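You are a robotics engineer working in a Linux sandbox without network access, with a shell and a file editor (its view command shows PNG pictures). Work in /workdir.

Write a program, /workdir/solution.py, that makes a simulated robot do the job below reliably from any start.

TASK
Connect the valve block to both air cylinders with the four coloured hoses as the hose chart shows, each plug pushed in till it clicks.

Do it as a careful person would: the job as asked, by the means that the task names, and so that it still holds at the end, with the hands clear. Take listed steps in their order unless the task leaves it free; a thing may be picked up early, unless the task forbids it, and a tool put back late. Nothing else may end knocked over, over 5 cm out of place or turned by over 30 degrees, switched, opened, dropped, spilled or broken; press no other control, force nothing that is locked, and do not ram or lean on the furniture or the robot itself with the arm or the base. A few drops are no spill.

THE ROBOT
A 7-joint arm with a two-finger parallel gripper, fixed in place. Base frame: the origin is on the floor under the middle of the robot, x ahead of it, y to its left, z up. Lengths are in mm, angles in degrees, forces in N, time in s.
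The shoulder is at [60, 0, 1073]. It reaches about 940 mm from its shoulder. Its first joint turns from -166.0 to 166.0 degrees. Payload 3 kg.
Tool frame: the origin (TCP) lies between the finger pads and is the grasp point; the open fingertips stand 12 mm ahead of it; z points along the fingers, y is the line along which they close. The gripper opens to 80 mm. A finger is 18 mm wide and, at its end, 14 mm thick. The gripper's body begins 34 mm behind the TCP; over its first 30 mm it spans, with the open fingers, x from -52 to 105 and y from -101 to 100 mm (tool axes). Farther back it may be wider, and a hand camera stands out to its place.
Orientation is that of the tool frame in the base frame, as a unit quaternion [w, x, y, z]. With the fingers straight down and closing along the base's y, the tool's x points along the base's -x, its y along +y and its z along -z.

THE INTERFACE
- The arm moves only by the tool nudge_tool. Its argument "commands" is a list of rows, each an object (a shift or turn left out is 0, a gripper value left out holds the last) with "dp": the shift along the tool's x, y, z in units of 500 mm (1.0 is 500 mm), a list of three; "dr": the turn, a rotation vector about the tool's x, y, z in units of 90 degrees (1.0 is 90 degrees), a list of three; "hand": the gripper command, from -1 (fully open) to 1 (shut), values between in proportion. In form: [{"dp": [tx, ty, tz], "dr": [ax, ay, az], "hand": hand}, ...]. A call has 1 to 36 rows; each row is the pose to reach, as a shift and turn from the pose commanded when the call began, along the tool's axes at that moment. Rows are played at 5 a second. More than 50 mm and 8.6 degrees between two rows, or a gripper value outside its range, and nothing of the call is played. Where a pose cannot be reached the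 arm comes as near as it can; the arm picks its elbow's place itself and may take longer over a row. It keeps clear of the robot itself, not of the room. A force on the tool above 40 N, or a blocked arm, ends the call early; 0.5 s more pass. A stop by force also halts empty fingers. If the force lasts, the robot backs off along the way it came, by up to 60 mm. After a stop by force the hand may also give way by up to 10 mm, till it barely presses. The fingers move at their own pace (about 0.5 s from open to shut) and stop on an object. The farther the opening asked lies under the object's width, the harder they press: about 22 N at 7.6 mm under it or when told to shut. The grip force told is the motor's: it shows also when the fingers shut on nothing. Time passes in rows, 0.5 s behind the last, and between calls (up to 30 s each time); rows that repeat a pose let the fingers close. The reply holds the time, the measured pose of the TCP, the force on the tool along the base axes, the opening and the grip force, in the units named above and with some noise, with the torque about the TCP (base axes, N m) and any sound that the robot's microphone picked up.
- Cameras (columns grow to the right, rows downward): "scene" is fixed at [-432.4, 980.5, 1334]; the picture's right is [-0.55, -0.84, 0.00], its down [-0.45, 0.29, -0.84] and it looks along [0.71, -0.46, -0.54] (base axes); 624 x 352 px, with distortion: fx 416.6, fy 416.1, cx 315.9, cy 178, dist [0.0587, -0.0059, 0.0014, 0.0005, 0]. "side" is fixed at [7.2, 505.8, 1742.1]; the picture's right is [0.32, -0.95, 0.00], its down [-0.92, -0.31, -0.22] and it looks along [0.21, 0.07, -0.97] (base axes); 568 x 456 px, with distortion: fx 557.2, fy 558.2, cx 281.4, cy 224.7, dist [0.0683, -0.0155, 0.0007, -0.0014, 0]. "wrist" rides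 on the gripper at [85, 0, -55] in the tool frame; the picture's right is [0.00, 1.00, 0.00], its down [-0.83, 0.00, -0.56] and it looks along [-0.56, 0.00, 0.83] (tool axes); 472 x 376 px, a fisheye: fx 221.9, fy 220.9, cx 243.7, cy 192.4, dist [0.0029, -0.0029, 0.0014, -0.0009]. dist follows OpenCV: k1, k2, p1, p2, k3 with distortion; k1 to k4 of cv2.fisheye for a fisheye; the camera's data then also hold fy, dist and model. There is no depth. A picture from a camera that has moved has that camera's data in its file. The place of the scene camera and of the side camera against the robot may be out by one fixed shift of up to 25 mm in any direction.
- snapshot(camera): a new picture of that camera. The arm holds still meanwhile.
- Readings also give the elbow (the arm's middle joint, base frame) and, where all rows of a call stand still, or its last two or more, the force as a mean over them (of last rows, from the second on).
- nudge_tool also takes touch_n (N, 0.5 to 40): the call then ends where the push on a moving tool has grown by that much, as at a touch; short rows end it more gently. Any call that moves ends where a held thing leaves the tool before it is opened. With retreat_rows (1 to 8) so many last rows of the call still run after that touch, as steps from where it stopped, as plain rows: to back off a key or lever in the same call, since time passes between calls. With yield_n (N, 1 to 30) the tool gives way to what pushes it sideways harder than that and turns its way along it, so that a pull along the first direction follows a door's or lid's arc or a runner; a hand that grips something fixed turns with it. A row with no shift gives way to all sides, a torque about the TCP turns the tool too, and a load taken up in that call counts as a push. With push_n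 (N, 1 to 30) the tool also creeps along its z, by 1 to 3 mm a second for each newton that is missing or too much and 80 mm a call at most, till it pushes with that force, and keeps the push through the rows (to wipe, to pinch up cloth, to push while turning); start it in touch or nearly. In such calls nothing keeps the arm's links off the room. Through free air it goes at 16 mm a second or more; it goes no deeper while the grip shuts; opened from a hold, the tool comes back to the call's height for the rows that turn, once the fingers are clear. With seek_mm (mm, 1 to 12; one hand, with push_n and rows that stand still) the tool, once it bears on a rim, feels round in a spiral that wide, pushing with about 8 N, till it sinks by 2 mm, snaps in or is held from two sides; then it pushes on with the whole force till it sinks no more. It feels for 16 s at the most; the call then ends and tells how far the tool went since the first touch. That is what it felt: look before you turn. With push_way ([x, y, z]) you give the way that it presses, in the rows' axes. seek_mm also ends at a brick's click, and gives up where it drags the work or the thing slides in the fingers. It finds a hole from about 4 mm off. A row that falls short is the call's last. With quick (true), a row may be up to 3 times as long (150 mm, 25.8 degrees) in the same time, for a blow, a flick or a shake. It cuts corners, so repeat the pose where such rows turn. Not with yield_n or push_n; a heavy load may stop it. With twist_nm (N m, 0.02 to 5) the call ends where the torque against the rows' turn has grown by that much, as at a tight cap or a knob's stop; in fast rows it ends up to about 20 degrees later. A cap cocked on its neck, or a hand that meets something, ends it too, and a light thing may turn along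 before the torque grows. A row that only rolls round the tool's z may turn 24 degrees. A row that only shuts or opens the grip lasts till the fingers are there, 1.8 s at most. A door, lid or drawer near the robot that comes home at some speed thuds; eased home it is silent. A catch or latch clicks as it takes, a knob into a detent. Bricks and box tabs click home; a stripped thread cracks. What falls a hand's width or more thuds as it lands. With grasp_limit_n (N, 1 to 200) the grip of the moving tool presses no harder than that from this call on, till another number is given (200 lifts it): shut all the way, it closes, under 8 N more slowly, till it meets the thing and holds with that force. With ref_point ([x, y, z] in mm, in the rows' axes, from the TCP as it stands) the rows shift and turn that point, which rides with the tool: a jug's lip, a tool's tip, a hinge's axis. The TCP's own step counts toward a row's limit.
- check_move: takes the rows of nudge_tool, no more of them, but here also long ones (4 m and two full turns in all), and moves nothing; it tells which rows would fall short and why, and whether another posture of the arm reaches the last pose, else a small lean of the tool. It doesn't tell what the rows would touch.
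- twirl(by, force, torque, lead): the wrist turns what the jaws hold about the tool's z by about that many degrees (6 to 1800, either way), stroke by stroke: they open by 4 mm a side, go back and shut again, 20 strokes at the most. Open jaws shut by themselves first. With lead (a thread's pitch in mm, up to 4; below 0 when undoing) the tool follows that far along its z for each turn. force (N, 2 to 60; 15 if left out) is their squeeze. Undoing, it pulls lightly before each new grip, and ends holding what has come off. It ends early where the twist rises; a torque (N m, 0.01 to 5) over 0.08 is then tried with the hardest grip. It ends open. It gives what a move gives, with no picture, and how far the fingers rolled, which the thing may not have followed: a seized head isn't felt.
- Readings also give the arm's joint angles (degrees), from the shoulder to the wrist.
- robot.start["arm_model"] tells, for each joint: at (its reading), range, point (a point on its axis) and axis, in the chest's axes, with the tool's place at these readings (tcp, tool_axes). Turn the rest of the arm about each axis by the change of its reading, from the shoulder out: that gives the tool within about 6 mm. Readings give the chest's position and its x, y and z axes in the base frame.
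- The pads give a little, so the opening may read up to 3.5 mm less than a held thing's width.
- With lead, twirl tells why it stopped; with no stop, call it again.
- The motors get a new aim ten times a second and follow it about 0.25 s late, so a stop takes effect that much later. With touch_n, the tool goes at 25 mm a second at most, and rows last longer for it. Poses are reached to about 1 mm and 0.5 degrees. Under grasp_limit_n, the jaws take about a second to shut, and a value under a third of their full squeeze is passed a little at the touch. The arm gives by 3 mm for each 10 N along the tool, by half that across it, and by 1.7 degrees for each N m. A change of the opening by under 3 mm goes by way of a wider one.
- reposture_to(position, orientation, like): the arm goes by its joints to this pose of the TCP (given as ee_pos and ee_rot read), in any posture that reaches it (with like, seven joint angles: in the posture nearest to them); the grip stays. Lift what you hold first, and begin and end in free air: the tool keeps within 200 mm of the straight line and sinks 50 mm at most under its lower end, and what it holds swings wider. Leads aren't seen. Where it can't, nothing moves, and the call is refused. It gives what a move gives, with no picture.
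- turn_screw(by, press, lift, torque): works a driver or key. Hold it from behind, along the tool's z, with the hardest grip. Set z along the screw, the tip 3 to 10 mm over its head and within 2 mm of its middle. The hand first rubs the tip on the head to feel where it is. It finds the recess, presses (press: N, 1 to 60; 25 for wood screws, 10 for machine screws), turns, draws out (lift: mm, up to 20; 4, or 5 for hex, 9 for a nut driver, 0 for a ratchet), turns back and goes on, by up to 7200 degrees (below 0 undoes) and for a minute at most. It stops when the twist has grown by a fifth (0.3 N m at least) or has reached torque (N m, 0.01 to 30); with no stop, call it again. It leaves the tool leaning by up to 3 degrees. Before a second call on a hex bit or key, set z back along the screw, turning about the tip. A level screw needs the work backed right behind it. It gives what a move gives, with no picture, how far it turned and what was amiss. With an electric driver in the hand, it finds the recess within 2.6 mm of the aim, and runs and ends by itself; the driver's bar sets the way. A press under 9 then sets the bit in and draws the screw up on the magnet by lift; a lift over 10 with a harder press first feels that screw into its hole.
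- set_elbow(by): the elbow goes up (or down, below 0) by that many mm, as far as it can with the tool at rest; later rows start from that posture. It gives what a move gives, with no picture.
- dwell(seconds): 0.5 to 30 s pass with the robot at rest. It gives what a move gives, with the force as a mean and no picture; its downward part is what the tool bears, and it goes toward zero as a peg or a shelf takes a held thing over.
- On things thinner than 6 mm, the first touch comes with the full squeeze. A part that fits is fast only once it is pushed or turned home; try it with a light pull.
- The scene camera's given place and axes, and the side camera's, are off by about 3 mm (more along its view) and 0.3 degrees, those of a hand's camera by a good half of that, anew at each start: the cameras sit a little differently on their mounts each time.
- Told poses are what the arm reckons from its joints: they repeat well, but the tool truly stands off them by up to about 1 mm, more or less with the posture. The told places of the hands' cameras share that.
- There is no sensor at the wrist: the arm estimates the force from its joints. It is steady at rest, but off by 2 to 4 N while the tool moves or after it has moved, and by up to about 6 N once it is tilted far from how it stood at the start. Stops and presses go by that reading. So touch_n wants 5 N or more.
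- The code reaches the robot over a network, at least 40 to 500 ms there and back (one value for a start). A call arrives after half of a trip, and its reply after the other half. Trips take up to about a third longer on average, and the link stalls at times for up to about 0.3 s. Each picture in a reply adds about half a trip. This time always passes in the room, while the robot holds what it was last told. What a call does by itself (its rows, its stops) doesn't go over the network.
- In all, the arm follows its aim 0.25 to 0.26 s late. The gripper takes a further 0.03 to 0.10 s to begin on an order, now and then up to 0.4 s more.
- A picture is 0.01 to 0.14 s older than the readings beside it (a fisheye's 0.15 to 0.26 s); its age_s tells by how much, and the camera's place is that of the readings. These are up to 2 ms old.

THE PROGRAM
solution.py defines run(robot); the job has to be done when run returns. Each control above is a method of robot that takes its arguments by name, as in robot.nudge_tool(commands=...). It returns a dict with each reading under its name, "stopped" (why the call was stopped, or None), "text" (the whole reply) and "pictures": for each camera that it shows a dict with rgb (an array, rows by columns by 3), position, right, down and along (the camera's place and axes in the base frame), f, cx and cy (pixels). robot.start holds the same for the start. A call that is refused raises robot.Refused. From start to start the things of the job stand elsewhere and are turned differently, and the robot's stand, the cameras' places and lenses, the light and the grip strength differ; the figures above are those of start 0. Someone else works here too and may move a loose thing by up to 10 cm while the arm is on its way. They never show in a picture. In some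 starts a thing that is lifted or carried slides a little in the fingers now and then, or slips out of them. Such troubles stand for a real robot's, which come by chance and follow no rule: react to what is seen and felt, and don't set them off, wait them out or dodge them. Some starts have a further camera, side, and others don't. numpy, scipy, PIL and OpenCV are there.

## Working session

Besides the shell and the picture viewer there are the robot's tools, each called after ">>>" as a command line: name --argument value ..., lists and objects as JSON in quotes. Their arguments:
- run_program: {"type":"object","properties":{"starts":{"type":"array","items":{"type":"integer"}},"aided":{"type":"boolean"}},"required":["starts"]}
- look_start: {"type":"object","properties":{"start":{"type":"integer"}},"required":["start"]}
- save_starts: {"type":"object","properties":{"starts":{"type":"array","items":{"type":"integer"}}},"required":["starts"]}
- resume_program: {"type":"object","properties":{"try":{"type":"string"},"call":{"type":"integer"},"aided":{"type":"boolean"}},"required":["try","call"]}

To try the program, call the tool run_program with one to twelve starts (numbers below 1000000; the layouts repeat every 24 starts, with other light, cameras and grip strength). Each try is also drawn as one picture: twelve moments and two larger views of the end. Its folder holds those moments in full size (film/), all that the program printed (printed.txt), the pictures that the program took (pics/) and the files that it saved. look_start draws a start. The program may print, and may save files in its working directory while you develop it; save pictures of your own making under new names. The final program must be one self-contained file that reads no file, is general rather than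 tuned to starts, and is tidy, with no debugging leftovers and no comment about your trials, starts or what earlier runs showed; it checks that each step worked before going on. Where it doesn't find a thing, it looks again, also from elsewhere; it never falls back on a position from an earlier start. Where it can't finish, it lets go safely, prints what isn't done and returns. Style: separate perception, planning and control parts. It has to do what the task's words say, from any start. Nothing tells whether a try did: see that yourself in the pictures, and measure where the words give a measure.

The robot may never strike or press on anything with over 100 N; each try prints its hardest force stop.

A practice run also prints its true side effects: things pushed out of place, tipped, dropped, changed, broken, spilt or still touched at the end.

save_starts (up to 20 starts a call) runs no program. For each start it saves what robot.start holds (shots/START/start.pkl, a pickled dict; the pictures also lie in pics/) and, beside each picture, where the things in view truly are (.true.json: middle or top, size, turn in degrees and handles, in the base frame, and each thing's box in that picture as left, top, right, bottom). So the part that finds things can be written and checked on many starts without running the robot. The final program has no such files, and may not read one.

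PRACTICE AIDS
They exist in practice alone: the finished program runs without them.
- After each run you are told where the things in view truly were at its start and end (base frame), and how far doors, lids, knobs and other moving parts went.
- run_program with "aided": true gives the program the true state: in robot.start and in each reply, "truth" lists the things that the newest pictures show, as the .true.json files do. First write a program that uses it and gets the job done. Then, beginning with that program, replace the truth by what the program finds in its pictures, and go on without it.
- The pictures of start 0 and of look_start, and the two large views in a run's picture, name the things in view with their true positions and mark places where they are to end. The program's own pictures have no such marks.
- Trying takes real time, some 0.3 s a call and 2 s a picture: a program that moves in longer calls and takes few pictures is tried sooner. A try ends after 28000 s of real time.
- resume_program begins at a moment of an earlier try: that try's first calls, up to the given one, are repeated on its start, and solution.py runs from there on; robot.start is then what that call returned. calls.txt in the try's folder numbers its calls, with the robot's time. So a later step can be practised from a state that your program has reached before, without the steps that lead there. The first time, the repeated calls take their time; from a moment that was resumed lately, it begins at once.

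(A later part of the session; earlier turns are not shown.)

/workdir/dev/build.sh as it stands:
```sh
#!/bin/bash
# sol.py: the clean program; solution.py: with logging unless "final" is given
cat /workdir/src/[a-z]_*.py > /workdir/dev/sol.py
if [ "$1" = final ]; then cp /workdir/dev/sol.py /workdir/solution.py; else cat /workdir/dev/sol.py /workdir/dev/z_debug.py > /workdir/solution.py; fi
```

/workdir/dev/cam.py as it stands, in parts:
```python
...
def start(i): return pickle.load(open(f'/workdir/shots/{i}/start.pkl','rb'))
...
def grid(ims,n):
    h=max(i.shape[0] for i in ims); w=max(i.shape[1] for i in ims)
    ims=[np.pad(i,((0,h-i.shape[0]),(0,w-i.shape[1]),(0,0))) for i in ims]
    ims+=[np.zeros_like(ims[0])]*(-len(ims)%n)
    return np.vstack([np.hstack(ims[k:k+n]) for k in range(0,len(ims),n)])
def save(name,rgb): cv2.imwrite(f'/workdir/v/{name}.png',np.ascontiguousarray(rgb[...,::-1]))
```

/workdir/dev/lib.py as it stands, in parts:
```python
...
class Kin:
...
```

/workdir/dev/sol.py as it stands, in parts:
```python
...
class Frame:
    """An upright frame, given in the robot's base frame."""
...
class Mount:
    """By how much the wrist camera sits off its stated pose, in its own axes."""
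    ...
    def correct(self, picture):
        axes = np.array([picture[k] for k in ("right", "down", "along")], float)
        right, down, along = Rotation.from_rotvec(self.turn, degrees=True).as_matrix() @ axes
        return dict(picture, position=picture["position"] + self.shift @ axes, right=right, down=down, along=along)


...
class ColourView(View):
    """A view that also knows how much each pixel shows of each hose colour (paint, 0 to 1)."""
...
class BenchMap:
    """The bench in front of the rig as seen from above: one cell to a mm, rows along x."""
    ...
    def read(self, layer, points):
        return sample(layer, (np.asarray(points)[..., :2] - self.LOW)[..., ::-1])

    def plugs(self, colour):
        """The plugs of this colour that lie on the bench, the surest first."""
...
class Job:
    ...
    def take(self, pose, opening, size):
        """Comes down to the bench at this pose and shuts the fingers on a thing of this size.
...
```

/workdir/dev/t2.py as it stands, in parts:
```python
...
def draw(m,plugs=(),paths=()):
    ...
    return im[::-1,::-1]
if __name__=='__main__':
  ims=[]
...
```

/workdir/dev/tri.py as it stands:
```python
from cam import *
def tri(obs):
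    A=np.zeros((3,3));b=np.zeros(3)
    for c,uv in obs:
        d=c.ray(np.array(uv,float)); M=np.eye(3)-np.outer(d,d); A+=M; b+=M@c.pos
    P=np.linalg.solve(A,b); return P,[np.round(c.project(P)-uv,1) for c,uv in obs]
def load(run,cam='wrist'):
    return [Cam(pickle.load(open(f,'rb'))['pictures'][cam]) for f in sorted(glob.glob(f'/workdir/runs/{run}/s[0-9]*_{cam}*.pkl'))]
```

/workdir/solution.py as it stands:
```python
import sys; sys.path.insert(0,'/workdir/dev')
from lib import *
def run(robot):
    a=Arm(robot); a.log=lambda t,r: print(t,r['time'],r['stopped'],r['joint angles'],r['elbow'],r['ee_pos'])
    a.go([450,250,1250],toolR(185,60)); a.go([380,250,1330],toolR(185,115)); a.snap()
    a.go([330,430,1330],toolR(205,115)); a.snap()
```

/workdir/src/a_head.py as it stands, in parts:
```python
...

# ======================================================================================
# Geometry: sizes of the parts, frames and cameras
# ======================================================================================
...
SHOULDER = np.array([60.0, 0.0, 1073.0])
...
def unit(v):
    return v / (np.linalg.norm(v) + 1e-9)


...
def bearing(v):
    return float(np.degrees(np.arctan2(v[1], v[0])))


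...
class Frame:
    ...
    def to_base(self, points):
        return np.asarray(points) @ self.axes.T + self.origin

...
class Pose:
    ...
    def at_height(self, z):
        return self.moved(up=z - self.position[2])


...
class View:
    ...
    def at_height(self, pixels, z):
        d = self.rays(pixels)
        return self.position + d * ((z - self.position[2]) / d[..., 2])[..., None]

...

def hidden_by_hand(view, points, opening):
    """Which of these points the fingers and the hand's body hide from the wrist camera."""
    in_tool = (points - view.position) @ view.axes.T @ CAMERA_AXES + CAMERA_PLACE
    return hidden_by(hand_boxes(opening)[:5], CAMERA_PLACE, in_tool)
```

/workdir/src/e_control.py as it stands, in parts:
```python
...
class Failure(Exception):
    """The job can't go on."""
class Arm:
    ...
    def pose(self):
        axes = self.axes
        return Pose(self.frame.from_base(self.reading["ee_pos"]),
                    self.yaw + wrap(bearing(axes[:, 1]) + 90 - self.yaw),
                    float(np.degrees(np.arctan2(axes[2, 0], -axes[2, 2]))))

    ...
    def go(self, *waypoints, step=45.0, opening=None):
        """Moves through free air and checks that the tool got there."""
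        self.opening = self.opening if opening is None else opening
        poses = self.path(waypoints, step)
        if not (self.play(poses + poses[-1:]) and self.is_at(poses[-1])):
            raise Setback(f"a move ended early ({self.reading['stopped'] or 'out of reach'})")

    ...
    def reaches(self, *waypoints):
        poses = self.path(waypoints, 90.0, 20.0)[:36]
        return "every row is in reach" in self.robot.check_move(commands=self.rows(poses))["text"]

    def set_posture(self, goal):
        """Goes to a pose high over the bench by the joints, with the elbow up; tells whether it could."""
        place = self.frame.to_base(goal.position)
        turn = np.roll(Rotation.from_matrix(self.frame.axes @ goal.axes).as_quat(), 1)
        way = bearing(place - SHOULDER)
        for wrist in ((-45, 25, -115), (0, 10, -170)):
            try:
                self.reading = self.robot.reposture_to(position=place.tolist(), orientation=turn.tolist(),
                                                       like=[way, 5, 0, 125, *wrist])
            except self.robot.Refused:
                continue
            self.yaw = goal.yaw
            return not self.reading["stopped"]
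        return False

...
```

View /workdir/v/a.png

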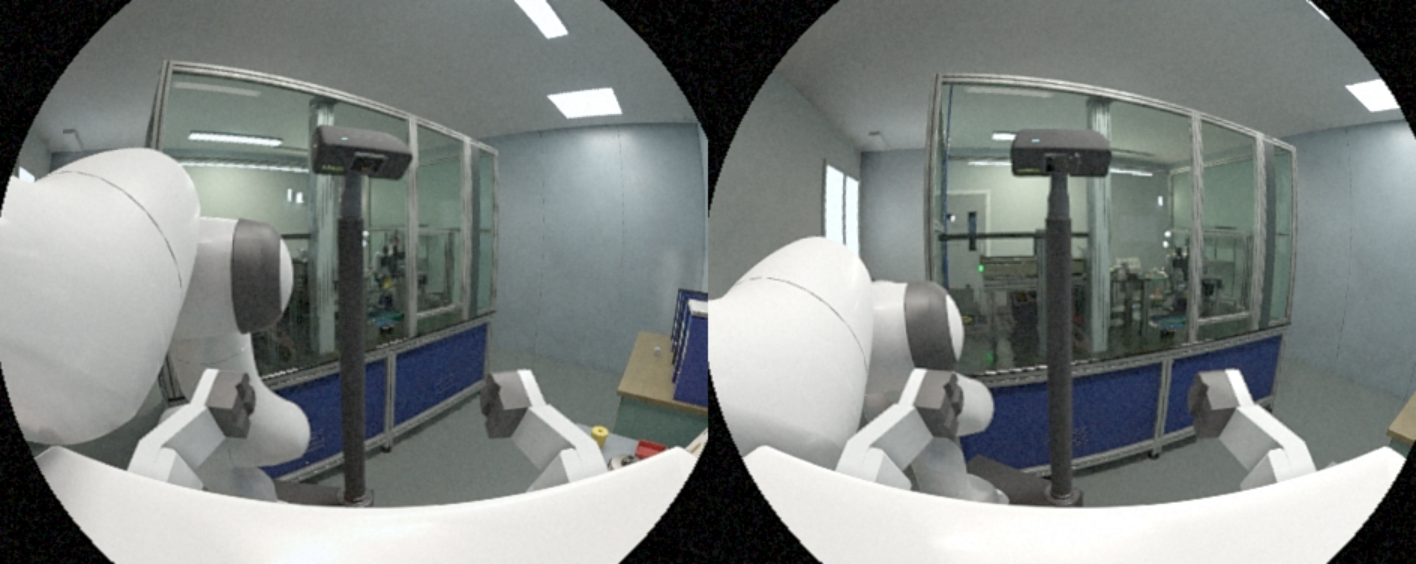

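```bash
cd /workdir/dev; python3 - <<'E'
from tri import *
from lib import Kin
C=load('019_start25')
for p,q in (((352,220),(350,220)),((355,497),(353,497)),((360,150),(353,152))):
    print(tri([(C[0],np.array(p)/1.5),(C[1],np.array(q)/1.5)]))
s=start(24); k=Kin(s); print(k.pt+k.c)
s=start(41); k=Kin(s); print(k.pt+k.c)
s=start(36); k=Kin(s); print(k.pt+k.c, s['joint angles'])
E
```

```text
(array([-154.94400532,  176.57894806, 1413.00311623]), [array([0. , 0.1]), array([-0. , -0.1])])
(array([-156.12265036,  172.32299855,  747.66902016]), [array([0.2, 1. ]), array([ 0.1, -1. ])])
(array([-131.33743763,  194.70720906, 1540.28403159]), [array([-0. ,  0.7]), array([-0. , -0.7])])
[[  60.     0.  1073.1]
 [  60.     0.  1073.1]
 [ -64.1 -177.9 1302.9]
 [ -93.7 -110.1 1339.4]
 [-136.4  280.3 1343.3]
 [-136.4  280.3 1343.3]
 [-136.2  368.4 1236.4]]
[[ 6.0000e+01  1.0000e-01  1.0730e+03]
 [ 6.0000e+01  1.0000e-01  1.0730e+03]
 [-6.3600e+01 -1.6340e+02  1.3135e+03]
 [-1.0140e+02 -9.5200e+01  1.3404e+03]
 [-1.6330e+02  2.8750e+02  1.2776e+03]
 [-1.6330e+02  2.8750e+02  1.2776e+03]
 [-1.6620e+02  3.7540e+02  1.1705e+03]]
[[ 6.0000e+01 -2.0000e-01  1.0729e+03]
 [ 6.0000e+01 -2.0000e-01  1.0729e+03]
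 [ 6.1000e+01 -2.9000e+00  1.3889e+03]
 [ 2.4500e+01  7.1100e+01  1.3896e+03]
 [-1.4660e+02  4.1760e+02  1.3196e+03]
 [-1.4660e+02  4.1760e+02  1.3196e+03]
 [-1.8550e+02  4.9660e+02  1.2126e+03]] [111.5, -0.5, 4.8, 112.9, 0.0, 67.6, 116.2]
```

```bash
cd /workdir/src; python3 - <<'E'
s=open('e_control.py').read()
a=s.index("    def set_posture"); b=s.index("# ======================================================================================\n# Control: the job")
s=s[:a]+'''    def reposture(self, place, axes, like):
        """Goes to a pose of the base frame by the joints, and tells whether it could."""
        turn = np.roll(Rotation.from_matrix(axes).as_quat(), 1)
        try:
            self.reading = self.robot.reposture_to(position=place.tolist(), orientation=turn.tolist(),
                                                   like=[float(q) for q in like])
        except self.robot.Refused:
            return False
        return not self.reading["stopped"]

    def set_posture(self, goal):
        """Goes to a pose high over the bench with the elbow up, and tells whether it could."""
        place = self.frame.to_base(goal.position)
        for wrist in ((-45, 25, -115), (0, 10, -170)):
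            if self.reposture(place, self.frame.axes @ goal.axes, (bearing(place - SHOULDER), 5, 0, 125, *wrist)):
                self.yaw = goal.yaw
                return True
        return False

    def move_joints(self, goal):
        start = np.array(self.reading["joint angles"])
        count = int(np.abs(goal - start)[:4].max() / 50) + 1
        for angles in np.linspace(start, goal, count + 1)[1:]:
            if not self.reposture(*tool_pose(self.robot.start, angles), angles):
                raise Failure("the arm can't get round the robot's camera post")

    def come_round_post(self, goal):
        """Frees a forearm that lies behind the robot's camera post: away from it, then past it upright."""
        away = self.pose.position - 150 * self.frame.axes[0]
        self.go(replace(self.pose, position=away))
        angles = np.array(self.reading["joint angles"]) + (45, 0, 0, 0, 0, 0, 0)
        way = bearing(self.frame.to_base(goal.position) - SHOULDER)
        self.move_joints(angles)
        self.move_joints(np.r_[angles[0], -25, angles[2], 35, 0, 90, 0])
        self.move_joints(np.array([way, -15, 0, 35, 0, 90, -80]))
        self.move_joints(np.array([way, -10, 0, 120, 0, 70, -160]))
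        self.yaw = 0.0

    def turn_to_face(self, goal):
        """From the start pose, brings the hand over the bench with its camera side to the rig."""
        self.yaw = -180.0
        if not self.set_posture(goal):
            over = replace(self.pose, position=goal.at_height(self.pose.position[2]).position)
            if self.reaches(over):
                self.go(over, replace(over, yaw=goal.yaw))
            else:
                self.come_round_post(goal)
            self.set_posture(goal)
        self.go(goal)


'''+s[b:]
open('e_control.py','w').write(s)
s=open('a_head.py').read()
s=s.replace('''def hidden_by_hand(''','''def tool_pose(start, angles):
    """The tool's place and axes in the base frame at these joint angles."""
    model, chest = start["arm_model"], np.array(start["chest axes"]).T
    place, axes = np.array(model["tcp"]), np.array(model["tool_axes"]).T
    for point, axis, change in reversed(list(zip(model["point"], model["axis"], angles - model["at"]))):
        turn = Rotation.from_rotvec(unit(np.array(axis)) * change, degrees=True).as_matrix()
        place, axes = point + turn @ (place - point), turn @ axes
    return start["chest position"] + chest @ place, chest @ axes


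def hidden_by_hand(''')
open('a_head.py','w').write(s)
E
../dev/build.sh
```

```text
(no output)
```

>>> run_program --starts '[24]'

```text
start 24: the program ran to its end; ended at 698 s after 410 calls; force stops 0; side effects: none; picture: runs/020_start24/film.png
truly, at the start (base frame, mm): red air hose middle [-13.0, 614.0, 743.0]; red plug middle [-8.0, 738.0, 746.0], turned -22.0 degrees; red plug middle [70.0, 706.0, 746.0], turned -22.0 degrees; green air hose middle [110.0, 623.0, 743.0]; green plug middle [190.0, 716.0, 746.0], turned -60.0 degrees; green plug middle [232.0, 644.0, 746.0], turned -59.0 degrees; blue air hose middle [89.0, 520.0, 744.0]; blue plug middle [135.0, 643.0, 746.0], turned -37.0 degrees; blue plug middle [207.0, 561.0, 746.0], turned -50.0 degrees; yellow air hose middle [246.0, 464.0, 743.0]; yellow plug middle [325.0, 559.0, 746.0], turned -60.0 degrees; yellow plug middle [367.0, 487.0, 746.0], turned -60.0 degrees
truly, at the end (base frame, mm): red air hose middle [278.0, 553.0, 765.0]; red plug middle [425.0, 503.0, 776.0], turned -46.0 degrees; red plug middle [279.0, 649.0, 776.0], turned -45.0 degrees; green air hose middle [230.0, 525.0, 763.0]; green plug middle [167.0, 618.0, 747.0], turned -158.0 degrees; green plug middle [306.0, 622.0, 776.0], turned 135.0 degrees; blue air hose middle [116.0, 665.0, 758.0]; blue plug middle [225.0, 702.0, 776.0], turned -45.0 degrees; blue plug middle [163.0, 765.0, 776.0], turned -45.0 degrees; yellow air hose middle [166.0, 672.0, 770.0]; yellow plug middle [252.0, 675.0, 776.0], turned -45.0 degrees; yellow plug middle [107.0, 821.0, 776.0], turned -44.0 degrees; hose chart middle [351.0, 880.0, 873.0], turned -47.0 degrees; worn collet middle [-142.0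, 820.0, 759.0], turned -45.0 degrees; new collet middle [-7.0, 955.0, 759.0], turned -45.0 degrees
Trying again: the green hose lies nowhere free.
Trying again: the green hose lies nowhere free.
Trying again: the green hose lies nowhere free.
Trying again: the green hose lies nowhere free.
Trying again: the green hose lies nowhere free.
Trying again: the green hose lies nowhere free.
Trying again: the green hose lies nowhere free.
Trying again: the green hose lies nowhere free.
Trying again: the green hose lies nowhere free.
Trying again: the green hose lies nowhere free.
Trying again: the green hose lies nowhere free.
Trying again: the green hose lies nowhere free.
Trying again: the green hose lies nowhere free.
Trying again: the green hose lies nowhere free.
Trying again: the green hose lies nowhere free.
Trying again: the green hose lies nowhere free.
Trying again: the green hose lies nowhere free.
Trying again: the green hose lies nowhere free.
Trying again: the green hose lies nowhere free.
Trying again: the green hose lies nowhere free.
Trying again: the green hose lies nowhere free.
Trying again: the green hose lies nowhere free.
Trying again: the green hose lies nowhere free.
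Trying again: the green hose lies nowhere free.
Trying again: the green hose lies nowhere free.
Trying again: the green hose lies nowhere free.
Trying again: the green hose lies nowhere free.
Trying again: the green hose lies nowhere free.
Trying again: the green hose lies nowhere free.
Trying again: the green hose lies nowhere free.
Trying again: the green hose lies nowhere free.
Trying again: the red plug isn't where it was.
Trying again: the green hose lies nowhere free.
Trying again: the green hose lies nowhere free.
Trying again: the green hose lies nowhere free.
Trying again: the green hose lies nowhere free.
Not done: too many steps went wrong.
```

```bash
cd /workdir; head -75 runs/020_start24/log.txt | cut -c1-260
```

```text
  reposture_to refused: it found no way there; nothing moved
  reposture_to refused: it found no way there; nothing moved
  check_move: would fall short: row 3, 4, 5 (row 3: the arm would meet the robot's body; short by 42.0 mm and 0.0 degrees; another posture of the arm reaches the last pose)
  #2 t5 nudge 5 P[-604.0, 179.6, 396.3]/-225/0 F[0, 0, 1] w80.0 q[49, -38, 69, 118, 35, 80, 106]  
  #3 t8 repos 0 P[-965.3, 40.9, 396.3]/-180/-0 F[-1, 1, 1] w80.0 q[94, -38, 69, 117, 35, 81, 106]  
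  #4 t10 repos 0 P[-1070.3, 13.5, 694.9]/-104/-28 F[1, 1, 0] w80.0 q[94, -32, 68, 76, 19, 85, 52]  
  #5 t12 repos 0 P[-1015.1, -138.9, 975.2]/-64/-64 F[-2, -1, -1] w80.0 q[94, -26, 67, 35, 2, 90, -1]  
  #6 t14 repos 0 P[-688.8, -47.7, 1056.3]/-88/-63 F[-2, -1, 0] w80.0 q[86, -21, 33, 36, 2, 90, -41]  
  #7 t16 repos 0 P[-389.3, -170.0, 1060.4]/-83/-25 F[-3, 0, 0] w80.0 q[82, -15, -1, 35, -1, 90, -80]  
  #8 t18 repos 0 P[-193.8, -31.6, 776.7]/-380/20 F[-1, 0, 1] w80.0 q[82, -13, -2, 78, -1, 80, -120]  
  #9 t21 repos 0 P[-202.4, -41.6, 398.1]/-346/0 F[0, 0, 1] w80.0 q[81, -10, -2, 120, 0, 70, -160]  
  #10 t24 repos 0 P[-141.1, 0.2, 286.3]/-0/45 F[-2, 0, 0] w80.0 q[74, 0, 6, 134, -75, 25, -80]  
  #11 t25 nudge 2 P[-140.9, -0.0, 285.4]/-0/45 F[-2, 0, 1] w80.0 q[74, 0, 6, 134, -74, 25, -80]  
  #12 t26 nudge 2 P[-141.6, -0.6, 286.4]/0/45 F[-2, 0, 1] w23.6 q[74, 0, 6, 134, -76, 25, -80]  
  #13 pic 0
  #14 t33 nudge 8 P[-146.2, 177.8, 75.5]/-20/45 F[-2, -1, 1] w23.6 q[93, 45, 7, 96, -71, 51, -54]  
  #15 pic 1
  #16 t35 nudge 6 P[-123.2, -0.7, 114.5]/0/25 F[-2, 1, 0] w23.6 q[64, 25, 11, 125, -63, 18, -93]  
  #17 pic 2
  #18 t38 nudge 6 P[-145.8, -176.7, 76.3]/19/45 F[-2, 0, 1] w23.6 q[5, 32, 49, 137, -163, 24, -42]  
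  #19 pic 3
  #20 t41 nudge 7 P[-188.0, -0.9, 204.3]/-0/12 F[-1, 0, 0] w23.6 q[19, 13, 63, 133, -33, 35, -118]  
  #21 pic 4
  #22 t45 nudge 13 P[-90.9, 230.1, 36.8]/0/25 F[-1, 2, 1] w23.6 q[70, 62, 32, 77, -70, 45, -91]  
  #23 t50 nudge 28 P[-90.6, 229.7, 11.9]/0/25 F[-2, 1, 2] w23.6 q[71, 65, 30, 75, -71, 44, -91]  stopped in row 20: the force on the tool changed by as much 
  #24 t52 nudge 4 P[-89.5, 229.9, 119.6]/0/25 F[-1, 0, 0] w23.6 q[68, 54, 35, 81, -65, 49, -95]  
feel_bench([]) -> 739.60
rig [276.6, 669.6, 739.6] 44.77 mount [1.6, 0.8, 1.2] [ 0.12  0.19 -0.22] [3, 2, 2, 3, 0, 1, 1, 0]
  #25 t54 nudge 7 P[-187.7, 0.0, 204.4]/-0/12 F[-1, 1, 1] w23.6 q[23, 12, 59, 133, -32, 34, -119]  
  #26 pic 5
survey([]) -> seated [] loose [red[-120.7, 168.5]/21/f0.92 red[-152.9, 245.6]/22/f0.89 green[-50.5, 10.5]/-15/f0.92 green[-29.4, 90.9]/-18/f0.92 blue[-120.3, 78.1]/8/f0.97 blue[-128.0, -30.0]/-6/f0.96 yellow[-65.9, -195.3]/-15/f0.91 yellow[-44.2, -114.3]/-15/f
  #27 t58 nudge 5 P[-178.0, 69.5, 78.9]/8/25 F[0, 1, 1] w21.6 q[51, 35, 34, 121, -82, 28, -82]  
  #28 pic 6
look_closely([blue[-120.3, 78.1]/8/f0.97]) -> [_ blue[-120.4, 78.1]/8/f0.99]
  #30 t60 nudge 4 P[-123.6, 76.8, 39.5]/8/25 F[0, 0, 1] w21.6 q[52, 45, 31, 110, -86, 30, -85]  
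  #31 t62 nudge 4 P[-123.2, 78.0, 22.6]/8/25 F[0, 0, 2] w21.6 q[53, 48, 30, 109, -88, 28, -83]  
  #32 t64 nudge 9 P[-124.1, 77.7, 15.3]/8/25 F[-1, 0, 2] w21.6 q[54, 48, 30, 108, -89, 29, -82]  stopped in row 9: the force on the tool changed by as much a
  #33 t65 nudge 1 P[-124.4, 77.7, 16.4]/8/25 F[0, 1, 1] w21.6 q[53, 48, 30, 108, -88, 28, -82]  
  #34 t67 nudge 3 P[-123.9, 78.0, 16.1]/8/25 F[0, 0, 1] w11.8 q[54, 48, 30, 108, -88, 29, -82]  
take([P[-123.8, 77.6, 15.1]/8/25 22.00 13.00]) -> 15.90
  #35 pic 7
look_in_hand([_ 2 9.40]) -> [blue[-120.1, 77.4]/8/f0.82 3.63]
  #36 t70 nudge 10 P[-69.7, 56.7, 45.0]/0/25 F[-1, 0, 1] w11.8 q[51, 48, 30, 104, -79, 32, -87]  
  #37 pic 8
look_in_hand([_ 2 9.40]) -> [blue[-66.7, 55.7]/0/f0.82 3.04]
aim([_ blue[-66.7, 55.7]/0/f0.82 2]) -> P[-27.0, 58.3, 45.4]/0/25
  #38 t72 nudge 4 P[-33.8, 58.2, 46.2]/0/25 F[-1, -1, 0] w11.8 q[51, 51, 30, 97, -76, 33, -93]  
  #39 t76 nudge 17 P[-18.3, 58.4, 45.4]/0/25 F[-2, 0, 0] w11.8 q[51, 53, 31, 94, -74, 34, -96] snap stopped in row 16: the force on the tool changed by as much 
push_in([P[-27.0, 58.3, 45.4]/0/25]) -> True
  #40 t78 nudge 2 P[-18.3, 58.4, 45.4]/0/25 F[-2, 0, 0] w11.8 q[51, 53, 31, 94, -74, 34, -96]  
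  #41 t79 nudge 3 P[-18.4, 58.3, 45.4]/-0/25 F[-1, 0, 0] w23.8 q[50, 53, 31, 94, -75, 33, -96]  
  #42 t81 nudge 5 P[-44.0, 58.9, 119.8]/0/25 F[0, 0, 1] w23.8 q[47, 42, 36, 103, -69, 36, -98]  
connect([blue[-120.4, 78.1]/8/f0.99 P[-123.8, 77.6, 15.1]/8/25 2]) -> None
  #43 t83 nudge 5 P[-186.7, 1.2, 202.8]/0/12 F[-1, -1, 1] w23.8 q[22, 14, 60, 133, -35, 35, -117]  
  #44 pic 9
survey([]) -> seated [(2, (2.3), (0.93))] loose [red[-120.7, 168.6]/22/f0.92 red[-152.8, 245.7]/23/f0.89 green[-28.9, 91.2]/-17/f0.93 green[-50.0, 10.7]/-14/f0.93 blue[-116.8, -44.3]/-28/f0.94 yellow[-65.4, -195.1]/-15/f0.91 yellow[-43.7, -114.2]/-15/f0.91]
  #45 t86 nudge 6 P[-100.2, -100.4, 79.7]/-15/25 F[-1, 0, 1] w21.8 q[36, 30, 30, 126, -82, 27, -74]  
  #46 pic 10
look_closely([yellow[-43.7, -114.2]/-15/f0.91]) -> [_ yellow[-45.1, -114.2]/-15/f0.99]
  #48 t89 nudge 4 P[-48.7, -113.4, 40.4]/-15/25 F[-3, 0, 1] w21.8 q[37, 40, 27, 115, -84, 28, -78]  
  #49 t91 nudge 4 P[-48.5, -113.1, 22.4]/-15/25 F[-2, 0, 1] w21.8 q[38, 43, 25, 114, -87, 27, -75]  
  #50 t93 nudge 9 P[-48.7, -113.1, 15.2]/-15/25 F[-2, -1, 1] w21.8 q[39, 44, 25, 113, -88, 27, -74]  stopped in row 8: the force on the tool changed by as much a
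  #51 t94 nudge 1 P[-48.8, -114.1, 16.5]/-15/25 F[-1, 0, 0] w21.8 q[38, 44, 25, 113, -88, 26, -74]  
  #52 t96 nudge 3 P[-48.7, -113.6, 16.2]/-15/25 F[-1, -1, 1] w11.6 q[39, 44, 25, 113, -88, 27, -75]  
take([P[-48.5, -113.3, 15.1]/-15/25 22.00 13.00]) -> 16.10
  #53 pic 11
look_in_hand([_ 3 9.60]) -> [yellow[-46.3, -114.9]/-15/f0.86 2.66]
  #54 t99 nudge 13 P[-68.7, 19.1, 46.0]/-0/25 F[-2, 0, 0] w11.6 q[46, 45, 31, 108, -82, 30, -86]  
  #55 pic 12
look_in_hand([_ 3 9.60]) -> [yellow[-64.8, 18.1]/-0/f0.81 3.88]
aim([_ yellow[-64.8, 18.1]/-0/f0.81 3]) -> P[-27.9, 20.3, 45.6]/0/25
  #56 t102 nudge 4 P[-34.5, 19.8, 45.1]/-0/25 F[0, 0, 1] w11.6 q[46, 49, 31, 102, -79, 31, -92]  
  #57 t106 nudge 17 P[-17.8, 20.4, 45.6]/-0/25 F[-1, 0, 1] w11.6 q[46, 51, 31, 99, -78, 31, -95] snap stopped in row 17: the force on the tool changed by as much 
push_in([P[-27.9, 20.3, 45.6]/0/25]) -> True
  #58 t107 nudge 2 P[-17.8, 20.4, 45.6]/-0/25 F[-1, 0, 1] w11.6 q[46, 51, 31, 99, -78, 31, -95]  
```

```bash
cd /workdir/dev; cat > show.py <<'E'
import sys
from cam import *
from sol import *
from t2 import draw
def load(run,n):
    d=pickle.load(open(glob.glob(f'/workdir/runs/{run}*')[0]+f'/p{n:03d}.pkl','rb'))
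    d['fr']=Frame(*d['frame']); d['view']=ColourView(Mount(*d['mount']).correct(d['pic']),d['fr']); return d
if __name__=='__main__':
    run=sys.argv[1]; ims=[]
    for a in sys.argv[2:]:
        if ':' in a: run,a=a.split(':')
        d=load(run,int(a.rstrip('p')))
        if a.endswith('p'):
            m=BenchMap(d['view'],d['width']); im=draw(m,[p for c in range(4) for p in m.plugs(c)])[:376,50:670].copy()
        else: im=d['pic']['rgb'].copy()
        cv2.putText(im,a,(5,20),0,0.6,(255,255,255),2); ims.append(im)
    save('a',grid(ims,3))
E
cat > brief.sh <<'E'
#!/bin/bash
# brief log of a try
grep -v '^  #[0-9]* t\|look_in_hand\|^aim\|^take.*->' $(ls -d /workdir/runs/$1*|head -1)/log.txt | sed 's/^  #[0-9]* pic /p/; s/(\[[^!]*\]) -> / /' | awk '/^p[0-9]/{printf "%s ",$0;next}{print}' | cut -c1-${2:-230}
E
chmod +x brief.sh; ./brief.sh 020 | sed -n 12,45p | cut -c1-250
```

```text
p11 p12 push_in True
connect None
p13 survey seated [(2, (1.7), (0.92)), (3, (0.1), (0.85))] loose [red[-121.3, 168.4]/21/f0.92 red[-153.3, 245.7]/21/f0.89 green[-29.4, 90.9]/-17/f0.92 green[-50.6, 10.2]/-11/f0.87 blue[-117.3, -44.6]/-28/f0.95 yellow[-65.4, -194.6
p14 look_closely [_ red[-121.8, 168.8]/22/f0.99]
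p15 p16 push_in True
connect None
p17 survey seated [(2, (2.1), (0.92)), (3, (0.3), (0.85)), (4, (0.3), (0.86))] loose [red[-151.6, 244.7]/66/f0.77 green[-27.8, 90.7]/-19/f0.93 green[-48.3, 9.7]/-12/f0.89 blue[-107.1, -57.1]/-45/f0.93 yellow[-64.7, -194.9]/-37/f0.
p18 look_closely [_ yellow[-66.5, -193.5]/-37/f0.98]
p19 p20 push_in True
connect None
p21 p22 p23 survey seated [(0, (-0.4), (0.68)), (2, (2.5), (0.93)), (3, (0.8), (0.85)), (4, (0.8), (0.84))] loose [red[-106.6, 309.8]/83/f0.72 green[-27.4, 90.4]/-18/f0.93 green[-47.7, 9.5]/-14/f0.92 blue[-106.6, -57.1]/-45/f0.94]
p24 look_closely [_ red[-107.9, 306.3]/82/f0.99]
p25 p26 push_in True
connect None
p27 survey seated [(0, (-0.8), (0.62)), (2, (2.1), (0.93)), (3, (0.2), (0.86)), (4, (0.5), (0.85)), (7, (-2.0), (0.58))] loose [green[-48.0, 9.8]/-13/f0.92 green[-27.8, 90.8]/-18/f0.92 blue[-106.6, -61.5]/-31/f0.94]
p28 look_closely [_ green[-48.7, 10.5]/-13/f0.98]
haul([_ green[-48.7, 10.5]/-13/f0.98]) !! the green hose lies nowhere free
p29 survey seated [(0, (-0.7), (0.74)), (2, (1.9), (0.92)), (3, (0.2), (0.86)), (4, (0.1), (0.85)), (7, (-1.9), (0.57))] loose [green[-27.9, 90.9]/-18/f0.92 green[-48.2, 10.1]/-13/f0.92 blue[-106.8, -61.5]/-31/f0.94]
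p30 look_closely [_ green[-48.8, 10.0]/-13/f0.98]
haul([_ green[-48.8, 10.0]/-13/f0.98]) !! the green hose lies nowhere free
p31 survey seated [(0, (-1.1), (0.65)), (2, (2.1), (0.93)), (3, (0.4), (0.85)), (4, (0.5), (0.85)), (7, (-1.8), (0.63))] loose [green[-48.1, 9.8]/-13/f0.92 green[-27.8, 91.0]/-19/f0.92 blue[-106.7, -61.6]/-31/f0.94]
p32 look_closely [_ blue[-107.6, -61.6]/-31/f0.98]
haul None
p33 survey seated [(0, (-1.2), (0.58)), (2, (2.1), (0.93)), (3, (0.6), (0.86)), (4, (0.5), (0.85)), (7, (-1.0), (0.53))] loose [green[-27.7, 90.5]/-18/f0.92 green[-47.9, 9.7]/-12/f0.91 blue[-160.8, -125.5]/-47/f0.92]
p34 look_closely [_ blue[-162.2, -124.9]/-48/f0.98]
p35 p36 push_in True
connect None
p37 survey seated [(0, (-2.0), (0.63)), (1, (1.8), (0.95)), (2, (1.4), (0.92)), (3, (0.1), (0.85)), (4, (0.3), (0.85)), (7, (-1.4), (0.61))] loose [green[-48.4, 9.6]/-12/f0.92 green[-28.1, 90.6]/-18/f0.92]
p38 look_closely [_ green[-49.1, 10.2]/-13/f0.98]
haul None
p39 survey seated [(0, (-1.6), (0.6)), (1, (1.5), (0.94)), (2, (1.5), (0.92)), (3, (0.1), (0.86)), (4, (0.2), (0.85)), (7, (-1.5), (0.62))] loose [green[-116.6, 197.9]/0/f0.95 green[-26.5, 112.4]/9/f0.85]
p40 look_closely [_ green[-117.0, 199.2]/-1/f0.99]
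p41 p42 push_in True
connect None
```

```bash
cd /workdir/dev; python3 show.py 020 9 13 17 21 27 28 33 37 39 43 44 46; ./brief.sh 020 | sed -n 46,50p | cut -c1-330
```

```text
p43 survey seated [(0, (-0.8), (0.7)), (1, (2.0), (0.94)), (2, (1.9), (0.93)), (3, (0.3), (0.85)), (4, (0.0), (0.84)), (5, (1.0), (0.81)), (7, (-1.6), (0.63))] loose [green[-113.7, 37.1]/67/f0.93]
p44 look_closely [_ green[-113.5, 36.3]/67/f0.98]
haul([_ green[-113.5, 36.3]/67/f0.98]) !! the green hose lies nowhere free
p45 survey seated [(0, (-1.6), (0.61)), (1, (2.3), (0.94)), (2, (2.1), (0.92)), (3, (0.7), (0.86)), (4, (0.0), (0.85)), (5, (0.4), (0.82)), (7, (-0.5), (0.66))] loose [green[-113.6, 37.3]/67/f0.94]
p46 look_closely [_ green[-113.5, 36.5]/67/f0.98]
```

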